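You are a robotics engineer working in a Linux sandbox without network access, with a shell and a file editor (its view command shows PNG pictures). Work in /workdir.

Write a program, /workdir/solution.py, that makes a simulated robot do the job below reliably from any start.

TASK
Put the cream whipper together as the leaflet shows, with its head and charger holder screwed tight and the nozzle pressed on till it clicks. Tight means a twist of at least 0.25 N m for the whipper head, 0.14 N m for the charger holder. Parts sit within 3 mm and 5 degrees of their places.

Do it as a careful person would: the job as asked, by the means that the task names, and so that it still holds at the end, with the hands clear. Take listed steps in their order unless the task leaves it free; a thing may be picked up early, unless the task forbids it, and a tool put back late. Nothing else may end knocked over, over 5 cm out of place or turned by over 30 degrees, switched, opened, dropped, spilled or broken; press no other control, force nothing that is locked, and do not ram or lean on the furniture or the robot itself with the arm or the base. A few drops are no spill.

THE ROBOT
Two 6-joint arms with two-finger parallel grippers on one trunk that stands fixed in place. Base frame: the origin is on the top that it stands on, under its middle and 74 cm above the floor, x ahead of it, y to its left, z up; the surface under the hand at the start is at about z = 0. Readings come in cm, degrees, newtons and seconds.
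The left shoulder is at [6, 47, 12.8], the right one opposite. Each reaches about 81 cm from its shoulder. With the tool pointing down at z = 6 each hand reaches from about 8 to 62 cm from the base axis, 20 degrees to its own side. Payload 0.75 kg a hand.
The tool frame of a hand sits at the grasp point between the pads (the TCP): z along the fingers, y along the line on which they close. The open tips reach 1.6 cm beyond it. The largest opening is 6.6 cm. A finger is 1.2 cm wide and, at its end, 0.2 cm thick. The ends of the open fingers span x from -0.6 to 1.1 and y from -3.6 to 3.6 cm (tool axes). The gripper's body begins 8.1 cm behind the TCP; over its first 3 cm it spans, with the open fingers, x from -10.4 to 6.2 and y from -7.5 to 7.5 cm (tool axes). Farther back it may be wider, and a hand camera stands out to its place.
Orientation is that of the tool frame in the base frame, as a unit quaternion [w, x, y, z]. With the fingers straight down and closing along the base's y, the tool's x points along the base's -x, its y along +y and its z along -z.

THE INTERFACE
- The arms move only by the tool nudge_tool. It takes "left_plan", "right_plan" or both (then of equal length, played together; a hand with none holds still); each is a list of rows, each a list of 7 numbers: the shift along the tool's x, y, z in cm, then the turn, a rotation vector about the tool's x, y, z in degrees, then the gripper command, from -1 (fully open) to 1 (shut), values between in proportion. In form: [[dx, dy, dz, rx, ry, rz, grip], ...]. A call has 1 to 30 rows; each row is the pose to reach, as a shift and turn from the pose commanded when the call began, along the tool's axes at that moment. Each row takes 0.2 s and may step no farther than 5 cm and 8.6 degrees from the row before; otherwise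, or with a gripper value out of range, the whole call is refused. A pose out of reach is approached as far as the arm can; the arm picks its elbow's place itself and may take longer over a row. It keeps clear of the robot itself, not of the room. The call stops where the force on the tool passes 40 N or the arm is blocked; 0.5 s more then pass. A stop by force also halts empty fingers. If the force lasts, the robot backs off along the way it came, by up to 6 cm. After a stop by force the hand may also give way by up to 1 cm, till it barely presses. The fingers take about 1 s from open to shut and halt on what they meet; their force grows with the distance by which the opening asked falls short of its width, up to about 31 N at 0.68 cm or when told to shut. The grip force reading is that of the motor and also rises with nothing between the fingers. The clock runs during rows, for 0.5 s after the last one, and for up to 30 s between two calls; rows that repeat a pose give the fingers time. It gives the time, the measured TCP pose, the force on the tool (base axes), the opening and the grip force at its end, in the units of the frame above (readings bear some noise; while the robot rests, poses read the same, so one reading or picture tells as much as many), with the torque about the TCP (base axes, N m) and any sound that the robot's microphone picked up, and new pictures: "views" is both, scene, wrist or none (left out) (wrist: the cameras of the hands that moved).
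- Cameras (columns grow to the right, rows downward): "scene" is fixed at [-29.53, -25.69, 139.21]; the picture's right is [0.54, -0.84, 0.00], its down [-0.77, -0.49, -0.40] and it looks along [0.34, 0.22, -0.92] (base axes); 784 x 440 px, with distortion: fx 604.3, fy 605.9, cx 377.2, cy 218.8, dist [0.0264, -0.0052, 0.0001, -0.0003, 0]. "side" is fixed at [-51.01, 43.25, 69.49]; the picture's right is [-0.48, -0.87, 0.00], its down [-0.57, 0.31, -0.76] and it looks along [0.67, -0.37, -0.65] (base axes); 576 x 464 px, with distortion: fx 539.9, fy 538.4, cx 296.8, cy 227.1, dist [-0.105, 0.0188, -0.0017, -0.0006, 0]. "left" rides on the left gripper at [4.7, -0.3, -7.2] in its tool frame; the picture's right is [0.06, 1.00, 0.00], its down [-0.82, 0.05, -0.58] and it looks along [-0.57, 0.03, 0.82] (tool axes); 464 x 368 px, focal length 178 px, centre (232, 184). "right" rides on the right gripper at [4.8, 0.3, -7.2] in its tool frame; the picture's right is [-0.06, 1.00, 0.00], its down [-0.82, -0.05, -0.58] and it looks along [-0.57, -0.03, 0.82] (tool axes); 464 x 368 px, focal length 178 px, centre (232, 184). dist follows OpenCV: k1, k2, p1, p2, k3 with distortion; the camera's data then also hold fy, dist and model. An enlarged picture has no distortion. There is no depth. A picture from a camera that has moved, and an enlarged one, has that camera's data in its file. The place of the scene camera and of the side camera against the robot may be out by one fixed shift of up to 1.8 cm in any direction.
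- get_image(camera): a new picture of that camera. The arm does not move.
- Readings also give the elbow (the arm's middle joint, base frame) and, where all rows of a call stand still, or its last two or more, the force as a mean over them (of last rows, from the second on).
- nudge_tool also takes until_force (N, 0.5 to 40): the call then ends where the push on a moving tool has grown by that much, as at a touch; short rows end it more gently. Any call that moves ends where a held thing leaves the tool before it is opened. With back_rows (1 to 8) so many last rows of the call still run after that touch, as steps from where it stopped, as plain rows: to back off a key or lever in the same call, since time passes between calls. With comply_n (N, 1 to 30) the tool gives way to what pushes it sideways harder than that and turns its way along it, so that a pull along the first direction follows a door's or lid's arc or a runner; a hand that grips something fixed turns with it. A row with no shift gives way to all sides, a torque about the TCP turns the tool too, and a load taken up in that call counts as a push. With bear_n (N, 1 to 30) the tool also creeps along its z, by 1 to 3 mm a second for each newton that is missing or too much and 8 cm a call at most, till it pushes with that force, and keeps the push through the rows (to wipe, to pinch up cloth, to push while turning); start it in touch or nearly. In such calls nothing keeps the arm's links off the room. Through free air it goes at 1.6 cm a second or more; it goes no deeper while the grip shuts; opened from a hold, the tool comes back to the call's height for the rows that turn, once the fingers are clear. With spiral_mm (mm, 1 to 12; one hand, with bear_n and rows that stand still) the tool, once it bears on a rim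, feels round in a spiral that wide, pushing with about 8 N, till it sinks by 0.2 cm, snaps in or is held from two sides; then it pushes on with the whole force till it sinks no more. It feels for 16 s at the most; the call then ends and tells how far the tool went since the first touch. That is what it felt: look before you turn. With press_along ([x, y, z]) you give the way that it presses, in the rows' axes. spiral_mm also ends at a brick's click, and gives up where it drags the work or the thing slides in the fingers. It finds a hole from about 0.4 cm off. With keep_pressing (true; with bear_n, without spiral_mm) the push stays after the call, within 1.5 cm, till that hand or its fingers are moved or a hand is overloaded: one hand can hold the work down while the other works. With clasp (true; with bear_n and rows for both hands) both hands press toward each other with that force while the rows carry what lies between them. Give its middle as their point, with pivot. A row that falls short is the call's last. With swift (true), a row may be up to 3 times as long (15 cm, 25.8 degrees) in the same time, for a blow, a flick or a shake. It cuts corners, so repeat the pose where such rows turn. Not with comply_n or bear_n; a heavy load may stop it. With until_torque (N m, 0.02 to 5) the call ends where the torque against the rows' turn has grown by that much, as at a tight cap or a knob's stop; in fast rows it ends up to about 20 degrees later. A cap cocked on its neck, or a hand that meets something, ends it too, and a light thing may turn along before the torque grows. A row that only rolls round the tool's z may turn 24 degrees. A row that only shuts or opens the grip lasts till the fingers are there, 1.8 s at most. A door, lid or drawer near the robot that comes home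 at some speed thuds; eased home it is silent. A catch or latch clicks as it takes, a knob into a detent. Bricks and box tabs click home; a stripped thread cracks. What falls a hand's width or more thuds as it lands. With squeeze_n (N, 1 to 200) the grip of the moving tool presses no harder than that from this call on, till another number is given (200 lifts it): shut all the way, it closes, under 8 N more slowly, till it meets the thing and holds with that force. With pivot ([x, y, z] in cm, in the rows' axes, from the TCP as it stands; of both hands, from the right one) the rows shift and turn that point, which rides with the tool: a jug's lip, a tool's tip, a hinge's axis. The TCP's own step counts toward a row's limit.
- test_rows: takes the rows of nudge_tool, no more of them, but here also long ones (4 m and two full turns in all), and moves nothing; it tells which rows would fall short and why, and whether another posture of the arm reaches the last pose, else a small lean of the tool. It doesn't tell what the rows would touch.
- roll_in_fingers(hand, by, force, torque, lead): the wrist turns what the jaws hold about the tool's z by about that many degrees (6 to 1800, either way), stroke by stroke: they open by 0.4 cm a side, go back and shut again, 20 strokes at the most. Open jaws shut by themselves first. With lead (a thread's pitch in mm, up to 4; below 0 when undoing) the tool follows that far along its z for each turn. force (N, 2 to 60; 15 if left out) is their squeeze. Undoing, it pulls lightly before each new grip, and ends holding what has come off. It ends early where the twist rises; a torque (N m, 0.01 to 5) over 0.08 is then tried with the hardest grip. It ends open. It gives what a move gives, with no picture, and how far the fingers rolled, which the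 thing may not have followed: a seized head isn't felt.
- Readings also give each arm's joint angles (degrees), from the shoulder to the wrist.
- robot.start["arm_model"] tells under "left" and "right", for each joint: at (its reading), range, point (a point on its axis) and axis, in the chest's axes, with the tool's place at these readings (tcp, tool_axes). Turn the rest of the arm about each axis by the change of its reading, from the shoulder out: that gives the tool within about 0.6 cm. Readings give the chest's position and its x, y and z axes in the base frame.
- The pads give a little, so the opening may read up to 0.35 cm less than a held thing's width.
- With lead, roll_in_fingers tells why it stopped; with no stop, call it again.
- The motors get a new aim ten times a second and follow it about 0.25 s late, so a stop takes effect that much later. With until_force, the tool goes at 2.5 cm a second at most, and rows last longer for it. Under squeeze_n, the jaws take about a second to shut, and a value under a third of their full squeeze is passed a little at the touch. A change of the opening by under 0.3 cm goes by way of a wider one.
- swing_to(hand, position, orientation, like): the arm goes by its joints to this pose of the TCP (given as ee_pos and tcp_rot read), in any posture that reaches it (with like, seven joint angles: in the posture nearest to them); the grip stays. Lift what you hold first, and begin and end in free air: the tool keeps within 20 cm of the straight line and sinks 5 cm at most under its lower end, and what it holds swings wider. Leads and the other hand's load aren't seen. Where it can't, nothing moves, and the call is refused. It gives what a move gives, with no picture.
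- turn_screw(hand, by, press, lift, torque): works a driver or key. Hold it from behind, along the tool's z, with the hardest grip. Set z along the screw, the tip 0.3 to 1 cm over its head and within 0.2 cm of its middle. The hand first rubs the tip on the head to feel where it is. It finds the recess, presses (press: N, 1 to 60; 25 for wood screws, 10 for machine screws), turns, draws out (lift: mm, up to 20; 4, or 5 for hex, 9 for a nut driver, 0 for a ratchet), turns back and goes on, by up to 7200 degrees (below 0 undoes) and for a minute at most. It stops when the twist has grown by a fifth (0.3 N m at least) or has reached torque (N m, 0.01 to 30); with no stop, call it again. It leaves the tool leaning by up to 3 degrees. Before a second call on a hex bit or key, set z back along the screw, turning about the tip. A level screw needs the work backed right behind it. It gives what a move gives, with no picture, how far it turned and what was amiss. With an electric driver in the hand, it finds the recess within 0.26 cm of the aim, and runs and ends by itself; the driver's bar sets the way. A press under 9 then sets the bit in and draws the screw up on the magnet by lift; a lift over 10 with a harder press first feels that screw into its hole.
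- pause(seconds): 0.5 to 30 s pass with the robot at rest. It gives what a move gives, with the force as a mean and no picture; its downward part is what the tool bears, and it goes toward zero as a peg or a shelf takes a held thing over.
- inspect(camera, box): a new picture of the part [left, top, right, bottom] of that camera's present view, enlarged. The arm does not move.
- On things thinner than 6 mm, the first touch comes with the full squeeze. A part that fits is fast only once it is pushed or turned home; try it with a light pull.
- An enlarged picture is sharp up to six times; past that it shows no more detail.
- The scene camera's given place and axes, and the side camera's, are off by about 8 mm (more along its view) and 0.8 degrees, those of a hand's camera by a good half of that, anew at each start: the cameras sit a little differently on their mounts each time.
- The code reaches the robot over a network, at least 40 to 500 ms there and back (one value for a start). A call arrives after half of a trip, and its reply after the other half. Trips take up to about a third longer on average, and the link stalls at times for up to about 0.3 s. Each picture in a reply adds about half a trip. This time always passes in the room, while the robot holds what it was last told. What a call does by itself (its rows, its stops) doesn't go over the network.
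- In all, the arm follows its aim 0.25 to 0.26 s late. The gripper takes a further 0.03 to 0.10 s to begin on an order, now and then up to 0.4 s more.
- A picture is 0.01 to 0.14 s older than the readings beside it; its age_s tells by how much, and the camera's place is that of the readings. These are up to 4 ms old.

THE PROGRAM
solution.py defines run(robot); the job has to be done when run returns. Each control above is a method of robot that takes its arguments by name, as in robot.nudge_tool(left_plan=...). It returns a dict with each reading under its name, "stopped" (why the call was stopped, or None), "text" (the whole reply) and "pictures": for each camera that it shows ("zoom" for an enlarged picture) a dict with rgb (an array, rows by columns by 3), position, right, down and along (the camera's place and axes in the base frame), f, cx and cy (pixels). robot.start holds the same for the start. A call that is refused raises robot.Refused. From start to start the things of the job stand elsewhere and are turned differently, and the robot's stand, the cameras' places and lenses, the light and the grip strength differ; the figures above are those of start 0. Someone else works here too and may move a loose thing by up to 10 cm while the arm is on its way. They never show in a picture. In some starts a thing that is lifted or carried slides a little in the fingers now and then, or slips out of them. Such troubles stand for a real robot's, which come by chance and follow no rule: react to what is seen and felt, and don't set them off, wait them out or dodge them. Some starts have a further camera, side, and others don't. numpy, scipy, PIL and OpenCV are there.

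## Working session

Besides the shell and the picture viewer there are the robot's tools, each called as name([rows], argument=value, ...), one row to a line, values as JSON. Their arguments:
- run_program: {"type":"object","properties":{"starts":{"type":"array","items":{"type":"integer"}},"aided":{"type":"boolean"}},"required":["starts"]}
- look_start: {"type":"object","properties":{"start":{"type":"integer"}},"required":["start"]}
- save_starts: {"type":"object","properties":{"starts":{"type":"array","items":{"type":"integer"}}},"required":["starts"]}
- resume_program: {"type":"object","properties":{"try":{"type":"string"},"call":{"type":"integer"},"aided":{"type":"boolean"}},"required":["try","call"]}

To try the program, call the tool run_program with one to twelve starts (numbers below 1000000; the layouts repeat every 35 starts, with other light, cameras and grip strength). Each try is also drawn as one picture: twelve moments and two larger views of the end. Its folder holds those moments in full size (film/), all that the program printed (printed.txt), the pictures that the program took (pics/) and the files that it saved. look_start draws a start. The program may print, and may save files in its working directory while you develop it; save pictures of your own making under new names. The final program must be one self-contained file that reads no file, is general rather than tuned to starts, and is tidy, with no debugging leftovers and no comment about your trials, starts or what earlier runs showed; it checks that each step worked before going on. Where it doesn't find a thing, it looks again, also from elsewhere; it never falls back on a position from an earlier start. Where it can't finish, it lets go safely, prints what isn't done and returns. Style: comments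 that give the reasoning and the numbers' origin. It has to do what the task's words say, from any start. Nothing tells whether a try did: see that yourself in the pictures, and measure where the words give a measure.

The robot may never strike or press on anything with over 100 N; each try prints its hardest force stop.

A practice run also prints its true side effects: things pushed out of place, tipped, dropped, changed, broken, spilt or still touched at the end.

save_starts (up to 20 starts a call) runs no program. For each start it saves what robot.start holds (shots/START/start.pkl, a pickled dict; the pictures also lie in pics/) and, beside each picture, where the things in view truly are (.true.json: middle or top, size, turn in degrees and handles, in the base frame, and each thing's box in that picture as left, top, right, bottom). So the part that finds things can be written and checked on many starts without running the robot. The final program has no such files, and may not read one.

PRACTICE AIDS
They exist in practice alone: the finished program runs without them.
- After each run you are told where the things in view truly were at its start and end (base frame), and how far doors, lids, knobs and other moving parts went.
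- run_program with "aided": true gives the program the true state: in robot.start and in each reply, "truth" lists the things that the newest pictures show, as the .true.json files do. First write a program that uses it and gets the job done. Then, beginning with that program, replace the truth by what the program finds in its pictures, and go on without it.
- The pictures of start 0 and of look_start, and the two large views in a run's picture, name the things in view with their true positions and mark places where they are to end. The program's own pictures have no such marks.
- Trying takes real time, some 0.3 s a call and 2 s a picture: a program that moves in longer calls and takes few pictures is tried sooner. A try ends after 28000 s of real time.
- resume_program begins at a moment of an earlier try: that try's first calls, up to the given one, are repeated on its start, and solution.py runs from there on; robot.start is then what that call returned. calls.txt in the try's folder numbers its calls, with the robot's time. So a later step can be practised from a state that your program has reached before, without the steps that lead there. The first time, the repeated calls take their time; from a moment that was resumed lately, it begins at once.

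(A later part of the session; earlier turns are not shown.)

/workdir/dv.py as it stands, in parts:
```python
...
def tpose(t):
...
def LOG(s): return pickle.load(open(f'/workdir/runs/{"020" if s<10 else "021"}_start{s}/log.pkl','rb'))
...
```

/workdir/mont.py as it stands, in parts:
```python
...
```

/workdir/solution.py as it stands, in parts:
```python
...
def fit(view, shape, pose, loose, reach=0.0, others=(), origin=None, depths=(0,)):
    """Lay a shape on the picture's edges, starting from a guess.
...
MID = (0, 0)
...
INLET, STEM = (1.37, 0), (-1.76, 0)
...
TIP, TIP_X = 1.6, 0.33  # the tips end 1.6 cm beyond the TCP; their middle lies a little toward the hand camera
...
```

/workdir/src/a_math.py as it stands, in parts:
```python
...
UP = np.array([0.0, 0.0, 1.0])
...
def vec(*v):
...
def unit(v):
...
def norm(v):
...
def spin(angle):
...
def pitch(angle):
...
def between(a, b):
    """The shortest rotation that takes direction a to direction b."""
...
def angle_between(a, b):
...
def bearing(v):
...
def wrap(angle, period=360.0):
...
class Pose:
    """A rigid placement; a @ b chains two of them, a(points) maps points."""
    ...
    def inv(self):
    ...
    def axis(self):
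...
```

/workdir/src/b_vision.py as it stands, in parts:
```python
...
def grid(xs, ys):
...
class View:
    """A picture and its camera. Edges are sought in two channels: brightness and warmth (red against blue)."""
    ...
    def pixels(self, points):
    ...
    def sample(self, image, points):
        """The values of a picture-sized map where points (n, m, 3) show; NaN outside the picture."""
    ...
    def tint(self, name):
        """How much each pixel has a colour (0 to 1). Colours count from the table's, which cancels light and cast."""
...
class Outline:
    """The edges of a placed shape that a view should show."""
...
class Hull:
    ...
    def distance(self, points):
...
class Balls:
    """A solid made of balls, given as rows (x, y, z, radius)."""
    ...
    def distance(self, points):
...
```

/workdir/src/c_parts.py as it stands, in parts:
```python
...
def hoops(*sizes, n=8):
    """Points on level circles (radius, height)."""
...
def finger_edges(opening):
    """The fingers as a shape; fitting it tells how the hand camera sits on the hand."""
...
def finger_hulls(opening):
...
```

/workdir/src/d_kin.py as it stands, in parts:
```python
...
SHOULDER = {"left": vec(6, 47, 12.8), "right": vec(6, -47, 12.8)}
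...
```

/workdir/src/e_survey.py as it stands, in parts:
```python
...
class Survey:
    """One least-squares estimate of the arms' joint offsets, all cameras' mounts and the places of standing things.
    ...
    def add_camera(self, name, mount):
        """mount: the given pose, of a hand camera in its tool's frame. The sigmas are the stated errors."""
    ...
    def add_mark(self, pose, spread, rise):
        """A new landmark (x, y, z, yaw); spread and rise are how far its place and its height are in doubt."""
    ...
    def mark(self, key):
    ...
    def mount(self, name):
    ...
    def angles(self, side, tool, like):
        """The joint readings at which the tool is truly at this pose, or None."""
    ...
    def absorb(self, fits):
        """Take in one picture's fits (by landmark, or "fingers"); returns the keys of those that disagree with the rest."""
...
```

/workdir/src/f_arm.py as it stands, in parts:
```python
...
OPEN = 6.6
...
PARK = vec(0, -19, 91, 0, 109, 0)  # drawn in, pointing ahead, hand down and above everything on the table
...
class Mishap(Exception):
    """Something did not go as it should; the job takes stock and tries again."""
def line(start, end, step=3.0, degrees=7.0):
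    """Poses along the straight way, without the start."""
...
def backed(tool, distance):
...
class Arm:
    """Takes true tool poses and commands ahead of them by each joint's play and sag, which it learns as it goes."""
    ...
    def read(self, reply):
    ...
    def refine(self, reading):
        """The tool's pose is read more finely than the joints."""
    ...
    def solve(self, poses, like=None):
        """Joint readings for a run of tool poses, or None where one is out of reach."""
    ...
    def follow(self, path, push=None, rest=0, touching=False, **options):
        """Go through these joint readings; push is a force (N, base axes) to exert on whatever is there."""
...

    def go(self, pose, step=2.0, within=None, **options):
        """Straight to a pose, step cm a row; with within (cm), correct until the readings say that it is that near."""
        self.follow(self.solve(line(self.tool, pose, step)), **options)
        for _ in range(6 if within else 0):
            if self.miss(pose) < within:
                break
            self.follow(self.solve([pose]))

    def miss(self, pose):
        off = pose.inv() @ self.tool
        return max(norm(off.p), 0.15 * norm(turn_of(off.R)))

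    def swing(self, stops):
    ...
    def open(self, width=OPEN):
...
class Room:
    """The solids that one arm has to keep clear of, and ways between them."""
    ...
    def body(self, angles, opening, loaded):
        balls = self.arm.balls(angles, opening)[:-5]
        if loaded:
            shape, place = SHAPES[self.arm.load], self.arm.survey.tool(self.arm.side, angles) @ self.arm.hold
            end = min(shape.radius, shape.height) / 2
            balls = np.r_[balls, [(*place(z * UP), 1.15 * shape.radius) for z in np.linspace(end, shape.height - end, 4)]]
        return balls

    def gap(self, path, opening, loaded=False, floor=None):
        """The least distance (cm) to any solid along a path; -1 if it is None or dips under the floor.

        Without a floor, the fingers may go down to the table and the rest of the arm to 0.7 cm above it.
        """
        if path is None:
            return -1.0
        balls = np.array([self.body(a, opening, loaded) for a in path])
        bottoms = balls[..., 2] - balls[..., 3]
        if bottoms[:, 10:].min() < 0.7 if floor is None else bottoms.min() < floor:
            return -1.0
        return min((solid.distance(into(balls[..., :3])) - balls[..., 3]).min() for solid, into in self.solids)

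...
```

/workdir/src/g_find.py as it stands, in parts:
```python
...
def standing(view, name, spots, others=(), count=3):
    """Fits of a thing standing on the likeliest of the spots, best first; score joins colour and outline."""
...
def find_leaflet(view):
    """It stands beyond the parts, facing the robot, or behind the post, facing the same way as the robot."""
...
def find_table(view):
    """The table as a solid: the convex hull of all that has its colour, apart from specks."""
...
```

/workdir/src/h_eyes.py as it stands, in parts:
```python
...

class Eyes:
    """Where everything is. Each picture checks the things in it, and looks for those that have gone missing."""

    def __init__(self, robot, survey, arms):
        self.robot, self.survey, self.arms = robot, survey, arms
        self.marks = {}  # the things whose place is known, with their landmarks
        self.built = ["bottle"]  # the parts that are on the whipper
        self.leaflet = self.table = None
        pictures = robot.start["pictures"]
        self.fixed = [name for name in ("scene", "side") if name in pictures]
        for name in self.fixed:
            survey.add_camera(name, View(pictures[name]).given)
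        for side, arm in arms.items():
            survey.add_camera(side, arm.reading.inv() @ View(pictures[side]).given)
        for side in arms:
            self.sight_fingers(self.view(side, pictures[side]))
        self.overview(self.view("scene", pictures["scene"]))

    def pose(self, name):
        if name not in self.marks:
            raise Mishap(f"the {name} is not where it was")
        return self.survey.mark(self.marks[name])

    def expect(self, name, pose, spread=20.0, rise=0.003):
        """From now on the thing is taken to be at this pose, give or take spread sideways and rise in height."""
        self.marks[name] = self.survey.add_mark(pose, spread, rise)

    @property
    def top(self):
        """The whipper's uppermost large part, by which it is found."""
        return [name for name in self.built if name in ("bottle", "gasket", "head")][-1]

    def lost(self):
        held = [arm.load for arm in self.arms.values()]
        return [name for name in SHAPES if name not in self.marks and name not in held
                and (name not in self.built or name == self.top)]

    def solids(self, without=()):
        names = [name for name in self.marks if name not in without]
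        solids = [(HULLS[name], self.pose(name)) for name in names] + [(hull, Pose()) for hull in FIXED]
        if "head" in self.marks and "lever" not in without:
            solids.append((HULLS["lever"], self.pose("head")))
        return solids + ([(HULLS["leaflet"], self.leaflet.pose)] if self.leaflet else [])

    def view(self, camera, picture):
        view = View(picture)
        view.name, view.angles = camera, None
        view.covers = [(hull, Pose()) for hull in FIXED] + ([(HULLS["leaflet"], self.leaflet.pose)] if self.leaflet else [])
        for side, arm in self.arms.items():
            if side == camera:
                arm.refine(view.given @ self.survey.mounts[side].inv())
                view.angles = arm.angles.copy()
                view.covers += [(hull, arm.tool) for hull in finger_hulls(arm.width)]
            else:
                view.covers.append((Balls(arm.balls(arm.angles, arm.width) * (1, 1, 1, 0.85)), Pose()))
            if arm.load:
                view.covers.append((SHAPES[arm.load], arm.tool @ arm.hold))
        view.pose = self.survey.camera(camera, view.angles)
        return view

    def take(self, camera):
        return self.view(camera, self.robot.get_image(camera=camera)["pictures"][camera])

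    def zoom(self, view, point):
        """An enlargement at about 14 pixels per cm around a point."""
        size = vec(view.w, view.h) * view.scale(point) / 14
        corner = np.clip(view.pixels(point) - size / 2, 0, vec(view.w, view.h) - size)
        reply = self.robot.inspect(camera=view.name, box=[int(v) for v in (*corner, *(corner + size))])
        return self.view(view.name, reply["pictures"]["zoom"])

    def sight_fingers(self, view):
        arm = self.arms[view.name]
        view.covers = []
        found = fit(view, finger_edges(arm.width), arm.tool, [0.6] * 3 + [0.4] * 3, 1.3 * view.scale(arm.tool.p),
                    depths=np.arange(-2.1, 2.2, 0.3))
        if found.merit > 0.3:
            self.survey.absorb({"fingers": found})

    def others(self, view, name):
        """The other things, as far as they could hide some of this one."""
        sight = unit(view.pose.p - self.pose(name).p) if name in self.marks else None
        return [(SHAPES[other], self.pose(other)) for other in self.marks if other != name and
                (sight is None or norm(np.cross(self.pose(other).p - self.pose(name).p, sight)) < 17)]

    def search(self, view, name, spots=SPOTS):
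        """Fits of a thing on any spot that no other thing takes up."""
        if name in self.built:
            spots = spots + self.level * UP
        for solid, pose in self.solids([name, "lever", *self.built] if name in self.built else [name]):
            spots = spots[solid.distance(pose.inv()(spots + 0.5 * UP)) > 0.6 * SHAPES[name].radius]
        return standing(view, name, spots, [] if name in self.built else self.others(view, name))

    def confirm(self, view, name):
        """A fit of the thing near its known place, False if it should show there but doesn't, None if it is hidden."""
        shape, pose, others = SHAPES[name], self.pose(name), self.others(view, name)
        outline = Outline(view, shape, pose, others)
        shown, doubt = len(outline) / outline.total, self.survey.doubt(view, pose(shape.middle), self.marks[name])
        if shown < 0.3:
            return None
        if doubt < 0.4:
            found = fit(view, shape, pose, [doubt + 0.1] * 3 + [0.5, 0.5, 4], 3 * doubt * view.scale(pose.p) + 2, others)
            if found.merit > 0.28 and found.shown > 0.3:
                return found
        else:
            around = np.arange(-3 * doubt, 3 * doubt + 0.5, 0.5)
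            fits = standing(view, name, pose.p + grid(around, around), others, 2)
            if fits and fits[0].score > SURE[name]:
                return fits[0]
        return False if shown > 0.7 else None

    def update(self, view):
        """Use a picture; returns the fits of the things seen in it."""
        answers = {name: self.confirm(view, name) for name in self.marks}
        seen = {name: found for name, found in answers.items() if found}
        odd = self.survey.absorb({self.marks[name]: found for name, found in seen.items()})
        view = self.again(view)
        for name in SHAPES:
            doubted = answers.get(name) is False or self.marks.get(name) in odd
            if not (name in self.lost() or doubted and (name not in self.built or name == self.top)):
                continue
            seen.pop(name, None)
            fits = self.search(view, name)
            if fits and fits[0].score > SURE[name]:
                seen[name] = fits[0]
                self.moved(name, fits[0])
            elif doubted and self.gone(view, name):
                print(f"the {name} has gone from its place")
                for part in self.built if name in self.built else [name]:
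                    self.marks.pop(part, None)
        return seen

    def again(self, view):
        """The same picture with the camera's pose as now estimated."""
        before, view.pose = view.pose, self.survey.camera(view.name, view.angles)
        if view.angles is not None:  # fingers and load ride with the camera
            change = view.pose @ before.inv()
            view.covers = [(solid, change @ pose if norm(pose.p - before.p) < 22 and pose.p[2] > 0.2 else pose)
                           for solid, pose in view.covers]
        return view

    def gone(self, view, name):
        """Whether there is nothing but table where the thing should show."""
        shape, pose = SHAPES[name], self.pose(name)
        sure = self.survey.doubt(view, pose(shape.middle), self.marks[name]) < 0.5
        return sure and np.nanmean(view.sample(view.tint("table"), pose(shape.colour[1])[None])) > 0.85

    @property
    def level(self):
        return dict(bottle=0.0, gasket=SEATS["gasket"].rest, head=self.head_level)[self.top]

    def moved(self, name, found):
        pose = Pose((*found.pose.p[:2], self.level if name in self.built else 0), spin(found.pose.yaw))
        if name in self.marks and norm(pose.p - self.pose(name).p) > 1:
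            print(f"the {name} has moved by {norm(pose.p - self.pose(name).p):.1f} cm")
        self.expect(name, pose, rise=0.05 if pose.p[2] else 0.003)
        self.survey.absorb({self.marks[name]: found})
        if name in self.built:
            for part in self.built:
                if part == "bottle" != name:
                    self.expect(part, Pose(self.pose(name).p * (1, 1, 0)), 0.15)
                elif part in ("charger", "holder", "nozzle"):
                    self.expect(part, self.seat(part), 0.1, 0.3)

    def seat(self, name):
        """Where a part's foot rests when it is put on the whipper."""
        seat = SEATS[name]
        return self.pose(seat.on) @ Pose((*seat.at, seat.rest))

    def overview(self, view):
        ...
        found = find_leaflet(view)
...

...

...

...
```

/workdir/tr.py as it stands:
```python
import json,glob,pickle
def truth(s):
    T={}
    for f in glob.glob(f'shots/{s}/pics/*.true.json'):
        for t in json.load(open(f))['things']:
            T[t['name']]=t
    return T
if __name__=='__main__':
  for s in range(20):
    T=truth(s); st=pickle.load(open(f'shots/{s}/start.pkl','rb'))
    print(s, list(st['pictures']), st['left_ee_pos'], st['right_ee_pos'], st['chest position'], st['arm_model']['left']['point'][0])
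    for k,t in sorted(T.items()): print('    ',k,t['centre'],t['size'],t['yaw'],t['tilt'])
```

```bash
cd /workdir && python3 - <<'E'
p='/workdir/src/f_arm.py'; s=open(p).read()
old=s[s.index("    def go(self, pose"):s.index("    def miss(self")]
new='''    def go(self, pose, step=2.0, within=None, **options):
        """Straight to a pose, step cm a row; with within (cm), correct until the readings say that it is that near."""
        self.follow(self.solve(line(self.tool, pose, step)), **options)
        for _ in range(6 if within else 0):
            before = self.miss(pose)
            if before < within:
                break
            self.follow(self.solve([pose]))
            if self.miss(pose) > max(0.5, 0.8 * before):  # friction alone leaves less than 0.5 cm
                raise Mishap(f"something holds the {self.side} hand back")

'''
s=s.replace(old,new)
old=s[s.index("        if loaded:\n"):s.index("    def gap(self")]
new='''        if loaded:
            shape, place = SHAPES[self.arm.load], self.arm.survey.tool(self.arm.side, angles) @ self.arm.hold
            skin = hoops(*[(shape.radius, z) for z in np.linspace(0, shape.height, int(shape.height / 2) + 2)])
            balls = np.r_[balls, np.c_[place(skin), np.full(len(skin), 0.4)]]
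        return balls

'''
s=s.replace(old,new)
open(p,'w').write(s)

p='/workdir/src/h_eyes.py'; s=open(p).read()
a=s.index("class Eyes:")
s=s[:a]+'''class Eyes:
    """Where everything is. Each picture checks the things in it, and looks for those that have gone missing."""

    def __init__(self, robot, survey, arms):
        self.robot, self.survey, self.arms = robot, survey, arms
        self.marks = {}  # the things whose place is known, with their landmarks
        self.built = {"bottle": 0.0}  # the parts of the whipper so far, with the heights of their feet
        self.leaflet = self.table = None
        pictures = robot.start["pictures"]
        self.fixed = [name for name in ("scene", "side") if name in pictures]
        for name in self.fixed:
            survey.add_camera(name, View(pictures[name]).given)
        for side, arm in arms.items():
            survey.add_camera(side, arm.reading.inv() @ View(pictures[side]).given)
        for side in arms:
            self.sight_fingers(self.view(side, pictures[side]))
        self.overview(self.view("scene", pictures["scene"]))

    def pose(self, name):
        if name not in self.marks:
            raise Mishap(f"the {name} is not where it was")
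        return self.survey.mark(self.marks[name])

    def things(self):
        return {name: self.pose(name) for name in self.marks}

    def expect(self, name, pose, spread=20.0, rise=0.003):
        """From now on the thing is taken to be at this pose, give or take spread sideways and rise in height."""
        self.marks[name] = self.survey.add_mark(pose, spread, rise)

    def renew(self, *names):
        """Let the next picture alone say where these are: they may have been nudged, and the arm flexes a little."""
        for name in names:
            if name in self.marks:
                self.expect(name, Pose((*self.pose(name).p[:2], self.built.get(name, 0)), self.pose(name).R), 0.25)

    def add(self, name, pose):
        """A part has been put on the whipper; the gasket and the charger are out of sight under the next one."""
        self.built[name] = pose.p[2]
        self.expect(name, pose, 0.15)
        self.marks.pop(dict(head="gasket", holder="charger").get(name), None)

    @property
    def top(self):
        """The whipper's uppermost large part, by which it is found."""
        return [name for name in self.built if name in ("bottle", "gasket", "head")][-1]

    def lost(self):
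        held = [arm.load for arm in self.arms.values()]
        return [name for name in SHAPES if name not in self.marks and name not in held
                and (name not in self.built or name == self.top)]

    def solids(self, things):
        solids = [(HULLS[name], pose) for name, pose in things.items()] + [(hull, Pose()) for hull in FIXED]
        if "head" in things:
            solids.append((HULLS["lever"], things["head"]))
        return solids + ([(HULLS["leaflet"], self.leaflet.pose)] if self.leaflet else [])

    def view(self, camera, picture):
        view = View(picture)
        view.name, view.angles = camera, None
        if camera in self.arms:
            self.arms[camera].refine(view.given @ self.survey.mounts[camera].inv())
            view.angles = self.arms[camera].angles.copy()
        return self.dress(view)

    def dress(self, view):
        """Give a picture its camera's pose as now estimated, and what stands in its way."""
        view.pose, view.covers = self.survey.camera(view.name, view.angles), self.solids({})
        for side, arm in self.arms.items():
            if side == view.name:
                view.covers += [(hull, arm.tool) for hull in finger_hulls(arm.width)]
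            else:
                view.covers.append((Balls(arm.balls(arm.angles, arm.width) * (1, 1, 1, 0.85)), Pose()))
            if arm.load:
                view.covers.append((SHAPES[arm.load], arm.tool @ arm.hold))
        return view

    def take(self, camera):
        return self.view(camera, self.robot.get_image(camera=camera)["pictures"][camera])

    def zoom(self, view, point):
        """An enlargement at about 14 pixels per cm around a point."""
        size = vec(view.w, view.h) * view.scale(point) / 14
        corner = np.clip(view.pixels(point) - size / 2, 0, vec(view.w, view.h) - size)
        reply = self.robot.inspect(camera=view.name, box=[int(v) for v in (*corner, *(corner + size))])
        return self.view(view.name, reply["pictures"]["zoom"])

    def sight_fingers(self, view):
        arm = self.arms[view.name]
        view.covers = []
        found = fit(view, finger_edges(arm.width), arm.tool, [0.6] * 3 + [0.4] * 3, 1.3 * view.scale(arm.tool.p),
                    depths=np.arange(-2.1, 2.2, 0.3))
        if found.merit > 0.3:
            self.survey.absorb({"fingers": found})

    def others(self, view, name):
        """The other things, as far as they could hide some of this one."""
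        sight = unit(view.pose.p - self.pose(name).p) if name in self.marks else None
        return [(SHAPES[other], self.pose(other)) for other in self.marks if other != name and
                (sight is None or norm(np.cross(self.pose(other).p - self.pose(name).p, sight)) < 17)]

    def search(self, view, name):
        """Fits of a thing on any spot that no other thing takes up."""
        family = self.built if name in self.built else [name]
        rest = {other: pose for other, pose in self.things().items() if other not in family}
        spots = SPOTS
        for solid, pose in self.solids(rest):
            spots = spots[solid.distance(pose.inv()(spots + 0.5 * UP)) > 0.6 * SHAPES[name].radius]
        return standing(view, name, spots + self.built.get(name, 0) * UP, [(SHAPES[other], rest[other]) for other in rest])

    def confirm(self, view, name):
        """A fit of the thing near its known place, False if it should show there but doesn't, None if it is hidden."""
        shape, pose, others = SHAPES[name], self.pose(name), self.others(view, name)
        outline = Outline(view, shape, pose, others)
        shown, doubt = len(outline) / outline.total, self.survey.doubt(view, pose(shape.middle), self.marks[name])
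        if shown < 0.3:
            return None
        if doubt < 0.45:
            found = fit(view, shape, pose, [doubt + 0.1] * 3 + [0.5, 0.5, 4], 3 * doubt * view.scale(pose.p) + 2, others)
            if found.merit > 0.28 and found.shown > 0.3:
                return found
        else:
            around = np.arange(-3 * doubt, 3 * doubt + 0.5, 0.5)
            fits = standing(view, name, pose.p + grid(around, around), others, 2)
            if fits and fits[0].score > SURE[name]:
                return fits[0]
        return False if shown > 0.7 else None

    def update(self, view):
        """Use a picture; returns the fits of the things seen in it."""
        answers = {name: self.confirm(view, name) for name in self.marks}
        seen = {name: found for name, found in answers.items() if found}
        odd = self.survey.absorb({self.marks[name]: found for name, found in seen.items()})
        self.dress(view)
        for name in SHAPES:
            doubted = answers.get(name) is False or self.marks.get(name) in odd
            if doubted:
                seen.pop(name, None)
            if not (name in self.lost() or doubted and (name not in self.built or name == self.top)):
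                continue
            fits = self.search(view, name)
            if fits and fits[0].score > SURE[name]:
                seen[name] = fits[0]
                self.moved(name, fits[0])
            elif doubted and self.gone(view, name):
                print(f"the {name} has gone from its place")
                for part in self.built if name in self.built else [name]:
                    self.marks.pop(part, None)
        return seen

    def gone(self, view, name):
        """Whether there is nothing but table where the thing should show."""
        shape, pose = SHAPES[name], self.pose(name)
        sure = self.survey.doubt(view, pose(shape.middle), self.marks[name]) < 0.5
        return sure and np.nanmean(view.sample(view.tint("table"), pose(shape.colour[1])[None])) > 0.85

    def moved(self, name, found):
        pose = Pose((*found.pose.p[:2], self.built.get(name, 0)), spin(found.pose.yaw))
        if name in self.marks and norm(pose.p - self.pose(name).p) > 1:
            print(f"the {name} has moved by {norm(pose.p - self.pose(name).p):.1f} cm")
        self.expect(name, pose)
        self.survey.absorb({self.marks[name]: found})
        if name in self.built:
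            for part, z in self.built.items():
                if part != name and (part != "gasket" and (part != "charger" or "holder" not in self.built)):
                    at = SEATS[part].at if part in SEATS else MID
                    self.expect(part, self.pose(name) @ Pose((*at, z - self.built[name])), 0.15)

    def overview(self, view):
        """Use a picture of a fixed camera, which also shows the leaflet and how far the table goes."""
        view.covers = [cover for cover in view.covers if cover[0] is not HULLS["leaflet"]]
        found = find_leaflet(view)
        if found and found.match > 0.6 and (not self.leaflet or found.score > 0.8 * self.leaflet.score):
            self.leaflet = found
        if view.name == "scene":
            self.table = find_table(view)
        self.update(self.dress(view))

    def scan(self):
        """Look at the table with the fixed cameras, enlarging what might be a missing thing."""
        for camera in self.fixed:
            view = self.take(camera)
            self.overview(view)
            for name in self.lost():
                for found in self.search(view, name):
                    if name in self.lost() and found.match > 0.35:
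                        self.update(self.zoom(view, found.pose(SHAPES[name].middle)))
            if self.leaflet and not self.lost():
                break

    def look(self, arm):
        """Use a picture of a hand's camera: first for what it holds, then for what stands around."""
        view = self.take(arm.side)
        if arm.load:
            self.in_hand(arm, view)
        return self.update(self.dress(view))

    def in_hand(self, arm, view):
        """Measure how the load sits. It can slide between the flat pads and swivel there, but hardly leave their middle."""
        shape, close = SHAPES[arm.load], copy.copy(view)
        close.pose, close.covers = self.survey.mount(arm.side), [(hull, Pose()) for hull in finger_hulls(arm.width)]
        pinch = arm.hold.inv()(vec(TIP_X, 0, TIP))
        scale = close.scale(arm.hold(shape.middle))
        found = fit(close, shape, arm.hold, [0.12, 0.05, 0.12, 1, 2, 2], 0.2 * scale, origin=pinch)
        if found.merit < 0.3:
            raise Mishap(f"the {arm.load} does not sit in the fingers as it should")
        arm.hold = found.pose
        return found
'''
open(p,'w').write(s)
E
cat > src/i_plan.py <<'E'


# ---------------------------------------------------------------- choosing how to do it

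LEANS = (0, 15, -15, 30, -30, 45, -45)
HEADINGS = range(0, 360, 15)
SIDEWAYS = vec(0, 0, 0, 0, -40, 0)  # the wrist bent up, as it is when the hand holds the bottle from the side
Fetch = namedtuple("Fetch", "cost arm tool hover")


def hand(heading, lean=0):
    """Fingers down and the hand camera looking toward the heading; with lean, the fingers point a little that way."""
    return spin(heading) @ pitch(180 - lean)


def grasp(name, pose, R):
    """The tool pose, turned as R, that has the pads' middle on the part's axis."""
    grip = GRIPS[name]
    return Pose(pose(grip.height * UP), R) @ Pose((-TIP_X, 0, grip.depth - TIP))


def opening_for(name):
    return min(OPEN, GRIPS[name].width + 2.2)


def misses_lever(tool, head):
    """The lever points along the head's y; from 20 degrees before its x to 60 after, the open fingers pass it."""
    return abs(wrap(bearing(tool.R[:, 1]) - head.yaw - 20, 180)) <= 30


def upright(hold, heading):
    """The tool's orientation, with this heading, at which the part that it holds stands upright."""
    R = between(pitch(180) @ hold.axis, UP) @ pitch(180)
    return spin(heading + 90 - bearing(R[:, 1])) @ R


def carrying(hold, heading, foot, aside=0.0):
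    """The tool pose that has the part upright with its foot at a point, or that far beyond it along the heading."""
    R = upright(hold, heading)
    return Pose(foot + aside * spin(heading)[:, 0] - R @ hold.p, R)


def seat_point(name, things, z):
    return things[SEATS[name].on]((*SEATS[name].at, z))


def stance(bottle, heading):
    """The way to a side grip: down before the bottle, then in. The hand's motor is on top, its camera underneath.

    The tips pass the axis by 0.8 cm only, as the fingers' roots are too narrow for the bottle.
    """
    return [Pose(bottle.p + spin(heading) @ vec(-back, 0, z), spin(heading) @ pitch(95))
            for back, z in ((10, 20), (9, 13), (7, 7.5), (0.8, 7.5))]


def without(things, *names):
    return {name: pose for name, pose in things.items() if name not in names}


class Planner:
    """Geometry only: which arm takes a part and how, and where the whipper is built. things maps names to poses."""

    def __init__(self, arms, eyes):
        self.arms, self.eyes = arms, eyes

    def other(self, arm):
        return next(other for other in self.arms.values() if other is not arm)

    def room(self, arm, things, beside=None):
        """beside: the other arm's joint angles, if not its present ones."""
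        other = self.other(arm)
        return Room(arm, self.eyes.solids(things) + [(Balls(other.balls(other.angles if beside is None else beside, OPEN)), Pose())])

    @staticmethod
    def cost(room, poses, opening, least=0.5, like=PARK):
        """Low for a run of poses that is well clear of everything and far from the joints' limits; inf if it can't be."""
        path = room.arm.solve(poses, like)
        if path is None or min(a[2] for a in path) < 30 or max(abs(a[5]) for a in path) > 165:
            return np.inf  # an elbow within 20 degrees of straight has 1 cm of reach left
        gap = room.gap(path, opening)
        return np.inf if gap < least else max(0.0, 2.5 - gap) + abs(path[0][5]) / 240 + abs(path[0][3]) / 120

    def takings(self, arm, name, things, lean, beside):
        """The ways to take a part at one lean, best first. The hand comes from above the bottle's height if it can."""
        room, pose, ways = self.room(arm, without(things, name), beside), things[name], []
        for heading in HEADINGS:
            tool = grasp(name, pose, hand(heading, lean))
            if name == "head" and not misses_lever(tool, pose):
                continue
            for extra, height in ((0, 16), (0.5, 10)):
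                rise = max(height - GRIPS[name].height, 10 if name == "bottle" else 5)
                hover = rise / np.cos(np.radians(lean))
                cost = self.cost(room, [tool.moved(rise * UP), *[backed(tool, f * hover) for f in (1, 0.6, 0.3, 0)],
                                        tool.moved(rise / 2 * UP)], opening_for(name))
                if cost < np.inf:
                    ways.append(Fetch(cost + extra + abs(lean) / 30, arm, tool, hover))
                    break
        return sorted(ways, key=lambda way: way.cost)

    def setting(self, arm, name, hold, things, beside=None, spot=None):
        """(cost, heading) of the best way to put a held part on the whipper, or on a spot of the table."""
        room = self.room(arm, things if spot is not None else without(things, "gasket", "charger", *["bottle"] * (name in ("gasket", "head"))), beside)

        def way(heading):
            if spot is not None:
                poses = [carrying(hold, heading, spot + z * UP) for z in (10, 5, 0)]
            else:
                seat = SEATS[name]
                poses = [carrying(hold, heading, seat_point(name, things, z), aside)
                         for z, aside in ((seat.over + 3, seat.aside), (seat.over + 1, 0), (seat.rest, 0))]
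            return self.cost(room, poses + [backed(poses[-1], 6)], opening_for(name)), heading

        return min(way(heading) for heading in HEADINGS)

    def fetch(self, name, things, arms, beside=PARK, spot=None):
        """The best way for one of these arms to take a part and set it down, or None."""
        best = Fetch(np.inf, None, None, None)
        for lean in LEANS:
            for arm in arms if abs(lean) / 30 < best.cost - 0.5 else ():
                for way in self.takings(arm, name, things, lean, beside)[:1]:
                    if way.cost < best.cost:
                        cost, _ = self.setting(arm, name, way.tool.inv() @ things[name], without(things, name), beside, spot)
                        best = min(best, way._replace(cost=way.cost + cost), key=lambda way: way.cost)
        return best if best.arm else None

    def screwing(self, worker, things):
        """(cost, heading of the other hand's side grip) for this arm to turn parts on the bottle."""
        helper, bottle, things = self.other(worker), things["bottle"], without(things, *self.eyes.built)
        outward = bearing(bottle.p - SHOULDER[worker.side])
        poses = [Pose(bottle.p + (1.4 * spin(turned)[:, 0] + 28 * UP if z > 20 else z * UP), hand(outward + turned))
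                 for z in (14, 28) for turned in range(-150, 151, 50)]
        cost = self.cost(self.room(worker, things, PARK), poses, OPEN, 1.2)
        if cost == np.inf:
            return cost, None
        room, straight = self.room(helper, things, worker.solve(poses[3:4], PARK)[0]), bearing(bottle.p - SHOULDER[helper.side])
        room.solids.pop()
        hold, heading = min((self.cost(room, stance(bottle, straight + off), OPEN, 1.0, SIDEWAYS) + abs(off) / 60, straight + off)
                            for off in range(-70, 71, 10))
        return cost + hold, heading
E
cat > t26.py <<'E'
from dv import *
from tr import truth
NAMES={'whipper bottle':'bottle','whipper gasket':'gasket','whipper head':'head','gas charger':'charger','charger holder':'holder','whipper nozzle':'nozzle','charger block':'block'}
class FR:
    def __init__(s,start): s.start=start
def setup(s):
    L=LOG(s); T={}
    for e in L:
        for t in e[1].get('truth',[]): T[t['name']]=t
    for n,t in truth(s).items(): T.setdefault(n,t)
    S=Survey(); r=FR(L[0][1]); arms={h:Arm(r,h,S) for h in SHOULDER}
    E=Eyes(r,S,arms)
    if 'leaflet' in T: E.leaflet.pose=tpose(T['leaflet'])
    for h in arms: S.x[S.index[h,'joints']]=0; S.x[S.index[h,'foot']]=0; arms[h].angles=PARK.copy()
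    return Planner(arms,E),{NAMES[n]:tpose(t) for n,t in T.items() if n in NAMES}
if __name__=='__main__':
  for s in range(20):
    t=time.process_time(); P,T=setup(s); t1=time.process_time()
    out=[]
    for h,a in P.arms.items():
        c,hd=P.screwing(a,without(T,'gasket','head')); out.append('%s r%.0f %.1f'%(h[0],norm((T['bottle'].p-SHOULDER[h])[:2]),c))
    for n in SEATS:
        o=n[:2]+':'
        for h,a in P.arms.items():
            w=[(w.cost,l) for l in LEANS for w in P.takings(a,n,T,l,PARK)[:1]]
            o+='%s%.1f/%d '%(h[0],*min(w)) if w else ''
        out.append(o)
    print(s,' | '.join(out),'%.1f %.1f'%(t1-t,time.process_time()-t1))
E
python3 t26.py
```

```text
0 l r37 inf | r r57 inf | ga:l0.0/0  | he:l2.4/45 r0.1/0  | ch:l0.3/0  | ho:l0.2/0 r0.3/0  | no:l2.6/-45 r2.2/-45  4.5 4.6
1 l r34 inf | r r60 inf | ga:l0.0/0 r0.1/0  | he:l0.2/0 r1.0/15  | ch:l2.8/-45 r0.0/0  | ho:l0.0/0  | no:l1.2/30 r0.0/0  4.7 3.6
2 l r64 inf | r r37 inf | ga:l1.1/-15 r0.5/-15  | he:l0.0/0 r1.0/30  | ch:l1.5/15 r0.8/0  | ho:l0.3/0 r0.1/0  | no:l0.0/0 r2.1/45  4.6 4.3
3 l r49 inf | r r45 inf | ga:l0.4/0 r1.3/15  | he:l1.1/15 r0.5/0  | ch:l0.2/0 r2.2/15  | ho:l1.5/30 r0.0/0  | no:l1.0/15 r0.2/0  3.3 2.8
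4 l r48 inf | r r50 inf | ga:l0.5/15 r0.4/0  | he:l0.3/0 r3.0/30  | ch:l0.5/15 r1.4/0  | ho:l0.0/0  | no:l0.4/0 r2.2/15  4.8 2.9
5 l r49 inf | r r46 inf | ga:l0.9/0 r0.6/0  | he:l0.6/0  | ch:l0.0/0 r1.8/45  | ho:l1.0/15 r0.0/0  | no:l1.0/15 r0.0/0  3.6 3.5
6 l r68 inf | r r28 inf | ga:l1.0/30 r0.1/0  | he:r0.1/0  | ch:l0.2/0 r0.0/0  | ho:l1.5/15 r0.1/0  | no:l0.0/0 r0.0/0  4.2 4.0
7 l r36 inf | r r58 inf | ga:l1.8/30 r0.1/0  | he:l0.9/0 r0.6/0  | ch:l1.5/30 r0.0/0  | ho:l0.0/0 r1.7/45  | no:l0.0/0  4.3 3.2
8 l r63 inf | r r31 inf | ga:l0.0/0 r0.1/0  | he:l1.1/-15  | ch:l0.6/0 r1.6/15  | ho:r0.2/0  | no:l1.8/45 r0.1/0  4.1 2.7
9 l r59 inf | r r35 inf | ga:l0.4/0 r0.0/0  | he:l0.1/0  | ch:l0.0/0 r0.5/0  | ho:l0.0/0 r1.5/30  | no:l0.7/0  3.9 3.0
10 l r57 inf | r r37 inf | ga:l0.0/0 r0.1/0  | he:r0.9/0  | ch:l0.9/-15 r1.0/-15  | ho:l2.8/-45 r0.3/0  | no:r0.0/0  3.8 3.2
11 l r78 inf | r r16 inf | ga:l1.5/30 r0.0/0  | he:r0.7/0  | ch:l0.2/0 r0.6/15  | ho:r0.0/0  | no:l0.1/0 r0.0/0  3.6 2.8
12 l r20 inf | r r74 inf | ga:l0.9/0  | he:l1.0/15 r1.5/15  | ch:l0.0/0 r0.0/0  | ho:l0.2/0 r1.0/15  | no:l0.7/-15 r2.5/45  4.4 4.1
13 l r63 inf | r r31 inf | ga:l2.5/-30 r0.1/0  | he:l0.2/0  | ch:r0.0/0  | ho:l1.6/0 r1.7/0  | no:l0.7/0 r0.1/0  3.2 2.9
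14 l r58 inf | r r40 inf | ga:r0.2/0  | he:r0.3/0  | ch:l1.0/15 r0.0/0  | ho:l0.6/0 r0.2/0  | no:l0.0/0 r1.0/30  3.3 3.1
15 l r38 inf | r r61 inf | ga:l0.6/15 r2.6/30  | he:l0.7/0 r0.1/0  | ch:l0.5/0 r0.1/0  | ho:l1.9/15 r0.5/0  | no:l0.1/0 r0.0/0  3.2 3.3
16 l r57 inf | r r37 inf | ga:l0.8/15 r0.0/0  | he:r0.0/0  | ch:l0.0/0 r0.0/0  | ho:l0.5/15 r0.0/0  | no:l0.9/-15 r0.8/-15  3.4 3.2
17 l r39 inf | r r55 inf | ga:l0.8/0  | he:l0.2/0 r0.5/0  | ch:l0.5/0  | ho:l1.1/30 r0.0/0  | no:l0.6/0  3.2 2.9
18 l r84 inf | r r16 inf | ga:l3.1/30 r0.1/0  | he:l0.6/-15 r1.1/30  | ch:l1.4/30 r0.2/0  | ho:l1.3/30 r0.1/0  | no:l0.0/0 r3.8/45  3.6 2.5
19 l r65 inf | r r36 inf | ga:r0.8/-15  | he:l2.0/45 r0.3/0  | ch:l1.1/30 r0.0/0  | ho:l0.0/0 r0.0/0  | no:l1.2/30 r2.4/0  2.9 2.7
```

```bash
cd /workdir && ls src && sed -n '/def screwing/,$p' src/i_plan.py
```

```text
a_math.py
b_vision.py
c_parts.py
d_kin.py
e_survey.py
f_arm.py
g_find.py
h_eyes.py
i_plan.py
    def screwing(self, worker, things):
        """(cost, heading of the other hand's side grip) for this arm to turn parts on the bottle."""
        helper, bottle, things = self.other(worker), things["bottle"], without(things, *self.eyes.built)
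        outward = bearing(bottle.p - SHOULDER[worker.side])
        poses = [Pose(bottle.p + (1.4 * spin(turned)[:, 0] + 28 * UP if z > 20 else z * UP), hand(outward + turned))
                 for z in (14, 28) for turned in range(-150, 151, 50)]
        cost = self.cost(self.room(worker, things, PARK), poses, OPEN, 1.2)
        if cost == np.inf:
            return cost, None
        room, straight = self.room(helper, things, worker.solve(poses[3:4], PARK)[0]), bearing(bottle.p - SHOULDER[helper.side])
        room.solids.pop()
        hold, heading = min((self.cost(room, stance(bottle, straight + off), OPEN, 1.0, SIDEWAYS) + abs(off) / 60, straight + off)
                            for off in range(-70, 71, 10))
        return cost + hold, heading
```

```bash
cd /workdir && python3 - <<'E'
p='/workdir/src/i_plan.py'; s=open(p).read()
a=s.index("    def screwing(self")
s=s[:a]+'''    def screwing(self, worker, things):
        """The cost for this arm of turning parts on the bottle: 300 degrees of roll at the head's and holder's heights."""
        bottle = things["bottle"].p
        outward = bearing(bottle - SHOULDER[worker.side])
        poses = [Pose(bottle + spin(outward) @ vec(out, 0, z), hand(outward + way * turned))
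                 for out, z, way in ((0, 14, 1), (1.4, 26.5, -1)) for turned in range(-150, 151, 50)]
        return self.cost(self.room(worker, without(things, "bottle", *SEATS), PARK), poses, OPEN, 1.5)

    def steadying(self, helper, things, beside=None):
        """(cost, heading) of the best side grip on the bottle."""
        room, bottle = self.room(helper, without(things, *self.eyes.built), beside), things["bottle"]
        straight = bearing(bottle.p - SHOULDER[helper.side])
        return min((self.cost(room, stance(bottle, straight + off), OPEN, 1.0, SIDEWAYS) + abs(off) / 60, straight + off)
                   for off in range(-70, 71, 10))

    def free_spots(self, things, apart):
        """Spots of the table that lie this far from all things and 8 cm from its edge."""
        spots = grid(np.arange(2, 36, 2), np.arange(-26, 27, 2))
        for solid, pose in self.eyes.solids(things):
            spots = spots[solid.distance(pose.inv()(spots + 0.5 * UP)) > apart]
        return spots[self.eyes.table.distance(spots) < -8] if self.eyes.table else spots

    def effort(self, worker, things):
        """The cost of the rest of the job, with the bottle where it is in things and this arm doing the turning."""
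        helper = self.other(worker)
        total = self.screwing(worker, things)
        if total < np.inf:
            total += self.steadying(helper, without(things, "gasket", "head"), PARK)[0]
        head = Pose(things["bottle"].p + 12 * UP, spin(bearing(things["bottle"].p - SHOULDER[worker.side])))
        for name in SEATS:
            if total == np.inf or name in self.eyes.built:
                continue
            way = self.fetch(name, things, [worker] if name == "nozzle" else [worker, helper])
            if way:
                total += way.cost + 0.5 * (way.arm is helper)
            else:  # it has to be handed over by way of the table, where the charger is hard to stand up
                able = any(self.takings(arm, name, things, lean, PARK) for lean in LEANS for arm in (worker, helper))
                total += (6 if name == "charger" else 3) if able else np.inf
            things = without(things, name)
            if name in ("head", "holder"):
                things[name] = head if name == "head" else things["head"] @ Pose((*INLET, SEATS[name].rest))
        return total

    def site(self, things):
        """(worker, spot): the arm that turns the parts, and where the bottle should stand (None: where it is)."""
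        choices = [(self.effort(arm, things), arm, None) for arm in self.arms.values()]
        if "head" not in self.eyes.built:
            rest = without(things, *self.eyes.built)

            def guess(arm, spot):  # best at 40 cm from the shoulder, with the parts in reach and room all round
                far = sum(norm(rest[name].p - SHOULDER[arm.side]) > 53 for name in rest if name in SEATS)
                near = min(norm(pose.p - spot) for pose in rest.values())
                return abs(norm(spot - SHOULDER[arm.side]) - 42) / 5 + 0.7 * far + max(0, 12 - near) / 2

            ranked = sorted(((arm, spot) for arm in self.arms.values() for spot in self.free_spots(rest, 5)),
                            key=lambda choice: guess(*choice))
            tried = []
            for arm, spot in ranked:
                if len(tried) == 5 or min(choice[0] for choice in choices) < 6:
                    break
                there = dict(rest, bottle=Pose(spot))
                if any(arm is other and norm(spot - place) < 4 for other, place in tried) or self.screwing(arm, there) > 1.5:
                    continue
                cost = self.effort(arm, there)
                way = cost < np.inf and self.fetch("bottle", dict(rest, bottle=things["bottle"]), self.arms.values(), spot=spot)
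                if way:
                    tried.append((arm, spot))
                    choices.append((cost + way.cost + 2, arm, spot))
        cost, arm, spot = min(choices, key=lambda choice: choice[0])
        if cost == np.inf:
            raise Mishap("there is no place to build the whipper")
        self.last = choices
        return arm, spot
'''
open(p,'w').write(s)
E
cat > t27.py <<'E'
from t26 import *
for s in map(int,sys.argv[1:]):
    P,T=setup(s); t1=time.process_time()
    try: W,spot=P.site(T)
    except Mishap as e: print(s,e); continue
    dt=time.process_time()-t1
    o=' '.join('%s%s:%.1f'%(a.side[0],'' if sp is None else '(%d,%d)'%tuple(sp[:2]),c) for c,a,sp in P.last)
    if spot is not None: T['bottle']=Pose(spot)
    th=dict(T); out=''
    head=Pose(T['bottle'].p+12*UP,spin(bearing(T['bottle'].p-SHOULDER[W.side])))
    for n in SEATS:
        w=P.fetch(n,th,[W] if n=='nozzle' else P.arms.values()); out+=' %s:%s'%(n[:2],'%s%.0f/%.1f'%(w.arm.side[0],angle_between(w.tool.axis,-UP),w.cost) if w else 'XFER'); th=without(th,n)
        if n=='head': th[n]=head
        if n=='holder': th[n]=head@Pose((*INLET,3.8))
    print(s,W.side,spot if spot is not None else 'stay %s'%T['bottle'].p[:2],out,'|',o,'%.0fs'%dt,flush=True)
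E
(python3 t27.py 0 1 2 3 4 5 6 7 8 9 > /tmp/a.txt 2>&1 & python3 t27.py 10 11 12 13 14 15 16 17 18 19 > /tmp/b.txt 2>&1; wait); cat /tmp/a.txt /tmp/b.txt
```

```text
0 left [ 6. 26.  0.]  ga:l15/0.7 he:l45/3.0 ch:l0/0.6 ho:l0/0.2 no:l45/4.7 | l:inf r:inf r(22,-24):18.7 r(18,-24):19.4 r(14,-26):19.7 l(6,26):14.2 r(4,-26):22.7 20s
1 left stay [ 9.1 13.2]  ga:l0/0.0 he:l0/0.2 ch:r30/1.2 ho:l0/0.0 no:XFER | l:7.2 r:inf r(26,-12):8.9 l(8,8):11.9 r(22,-12):9.4 l(12,10):10.2 r(24,-8):9.3 11s
2 right stay [ 22.7 -14.5]  ga:r15/0.5 he:r30/1.1 ch:r15/2.2 ho:r0/0.1 no:r45/3.3 | l:inf r:8.9 l(12,8):9.9 l(8,8):9.7 l(16,6):9.7 l(10,12):10.5 l(6,12):10.5 14s
3 left [28. 12.  0.]  ga:l0/0.4 he:l15/1.0 ch:l0/0.3 ho:l30/1.6 no:l15/2.3 | l:inf r:9.1 r(10,-4):10.5 l(28,12):8.2 l(20,8):8.5 r(14,-2):9.0 l(24,8):8.5 11s
4 left [26.  4.  0.]  ga:l15/0.6 he:l0/0.3 ch:l0/0.6 ho:l15/0.6 no:l30/2.2 | l:inf r:inf r(24,-12):13.2 l(26,22):10.2 l(26,4):7.0 l(22,2):8.6 r(24,-8):12.1 10s
5 left [30. 18.  0.]  ga:l0/0.4 he:l0/0.6 ch:l0/0.2 ho:l15/1.0 no:l30/2.2 | l:inf r:8.7 l(28,12):8.6 l(30,18):7.9 l(20,10):9.8 r(14,-6):10.6 l(24,12):8.2 13s
6 right [ 30. -26.   0.]  ga:r0/0.0 he:r0/0.1 ch:r0/0.2 ho:r0/0.1 no:r15/1.9 | l:inf r:inf r(30,-26):6.4 r(30,-22):7.4 r(24,-26):7.0 r(14,-22):7.8 r(18,-24):6.9 10s
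7 left stay [ 7.5 10.6]  ga:r15/1.2 he:l0/0.9 ch:r15/1.5 ho:l0/0.0 no:l15/2.0 | l:9.6 r:inf l(20,8):10.1 l(16,10):10.6 l(8,10):11.4 l(12,10):11.1 r(20,-10):12.2 14s
8 right stay [  1.4 -16. ]  ga:r0/0.1 he:l30/2.4 ch:r15/1.2 ho:r0/0.2 no:r15/2.0 | l:inf r:10.1 l(28,12):11.6 r(20,-12):11.2 l(26,8):12.3 r(6,-12):11.0 l(30,20):12.9 17s
9 left [10.  4.  0.]  ga:l0/1.2 he:l0/0.2 ch:l0/0.3 ho:l0/0.3 no:l30/2.2 | l:inf r:inf l(10,8):9.6 l(14,8):9.4 l(10,4):9.1 l(12,12):12.3 r(16,-12):10.9 13s
10 right [ 24. -14.   0.]  ga:r0/0.1 he:r0/0.9 ch:r15/1.1 ho:r0/0.0 no:r15/1.8 | l:inf r:inf r(24,-14):8.0 r(20,-14):9.6 r(24,-18):8.1 r(16,-12):11.3 r(26,-24):8.5 10s
11 right [  6. -22.   0.]  ga:r0/0.0 he:r15/1.8 ch:r0/0.9 ho:r0/0.0 no:r15/1.6 | l:inf r:inf r(26,-8):10.8 r(22,-10):12.5 r(18,-10):13.4 r(6,-22):10.0 r(26,-4):11.7 10s
12 left [12. 24.  0.]  ga:l0/0.9 he:l15/1.0 ch:l0/0.2 ho:l0/0.0 no:l30/2.6 | l:inf r:inf r(20,-12):13.8 l(12,24):8.6 r(16,-14):16.6 r(20,-16):16.1 r(16,-18):17.4 16s
13 left [18.  6.  0.]  ga:r15/0.6 he:l0/0.2 ch:r15/0.7 ho:l0/0.7 no:l15/2.0 | l:inf r:inf l(14,8):13.0 l(20,10):12.0 l(10,8):11.4 l(18,6):10.2 l(10,4):13.3 10s
14 right stay [20. -9.]  ga:r0/0.3 he:r0/0.3 ch:r0/0.2 ho:r0/1.7 no:r30/2.2 | l:inf r:6.9 r(22,-10):7.4 r(22,-6):8.5 r(22,-14):7.4 r(18,-12):10.1 l(22,10):13.1 14s
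15 left stay [20.2 11.9]  ga:l0/0.7 he:l0/0.7 ch:l0/0.9 ho:l15/2.0 no:l30/2.7 | l:9.5 r:inf r(34,-18):11.7 r(34,-22):10.9 l(22,10):10.2 l(26,12):10.2 l(30,16):9.9 17s
16 left [26. 18.  0.]  ga:l15/0.8 he:XFER ch:l0/0.2 ho:l15/0.5 no:l15/2.4 | l:inf r:inf l(26,14):13.6 l(26,18):12.5 r(26,-14):13.4 l(22,18):13.8 l(26,22):12.6 19s
17 left [12. 10.  0.]  ga:l15/2.4 he:l0/0.2 ch:l15/1.3 ho:r30/1.1 no:l30/2.2 | l:inf r:inf l(12,10):12.9 9s
18 right [10. -6.  0.]  ga:r15/0.7 he:l15/1.1 ch:r0/0.5 ho:r0/0.0 no:XFER | l:inf r:inf r(10,-6):10.2 l(22,10):12.4 l(26,12):13.0 r(14,-4):11.2 r(10,-2):10.6 13s
19 right [12. -4.  0.]  ga:r0/0.0 he:r0/0.0 ch:r0/0.6 ho:r0/0.3 no:XFER | l:inf r:10.5 r(20,-10):10.0 r(16,-8):9.6 r(22,-14):10.4 r(12,-4):8.0 l(16,8):12.9 12s
```

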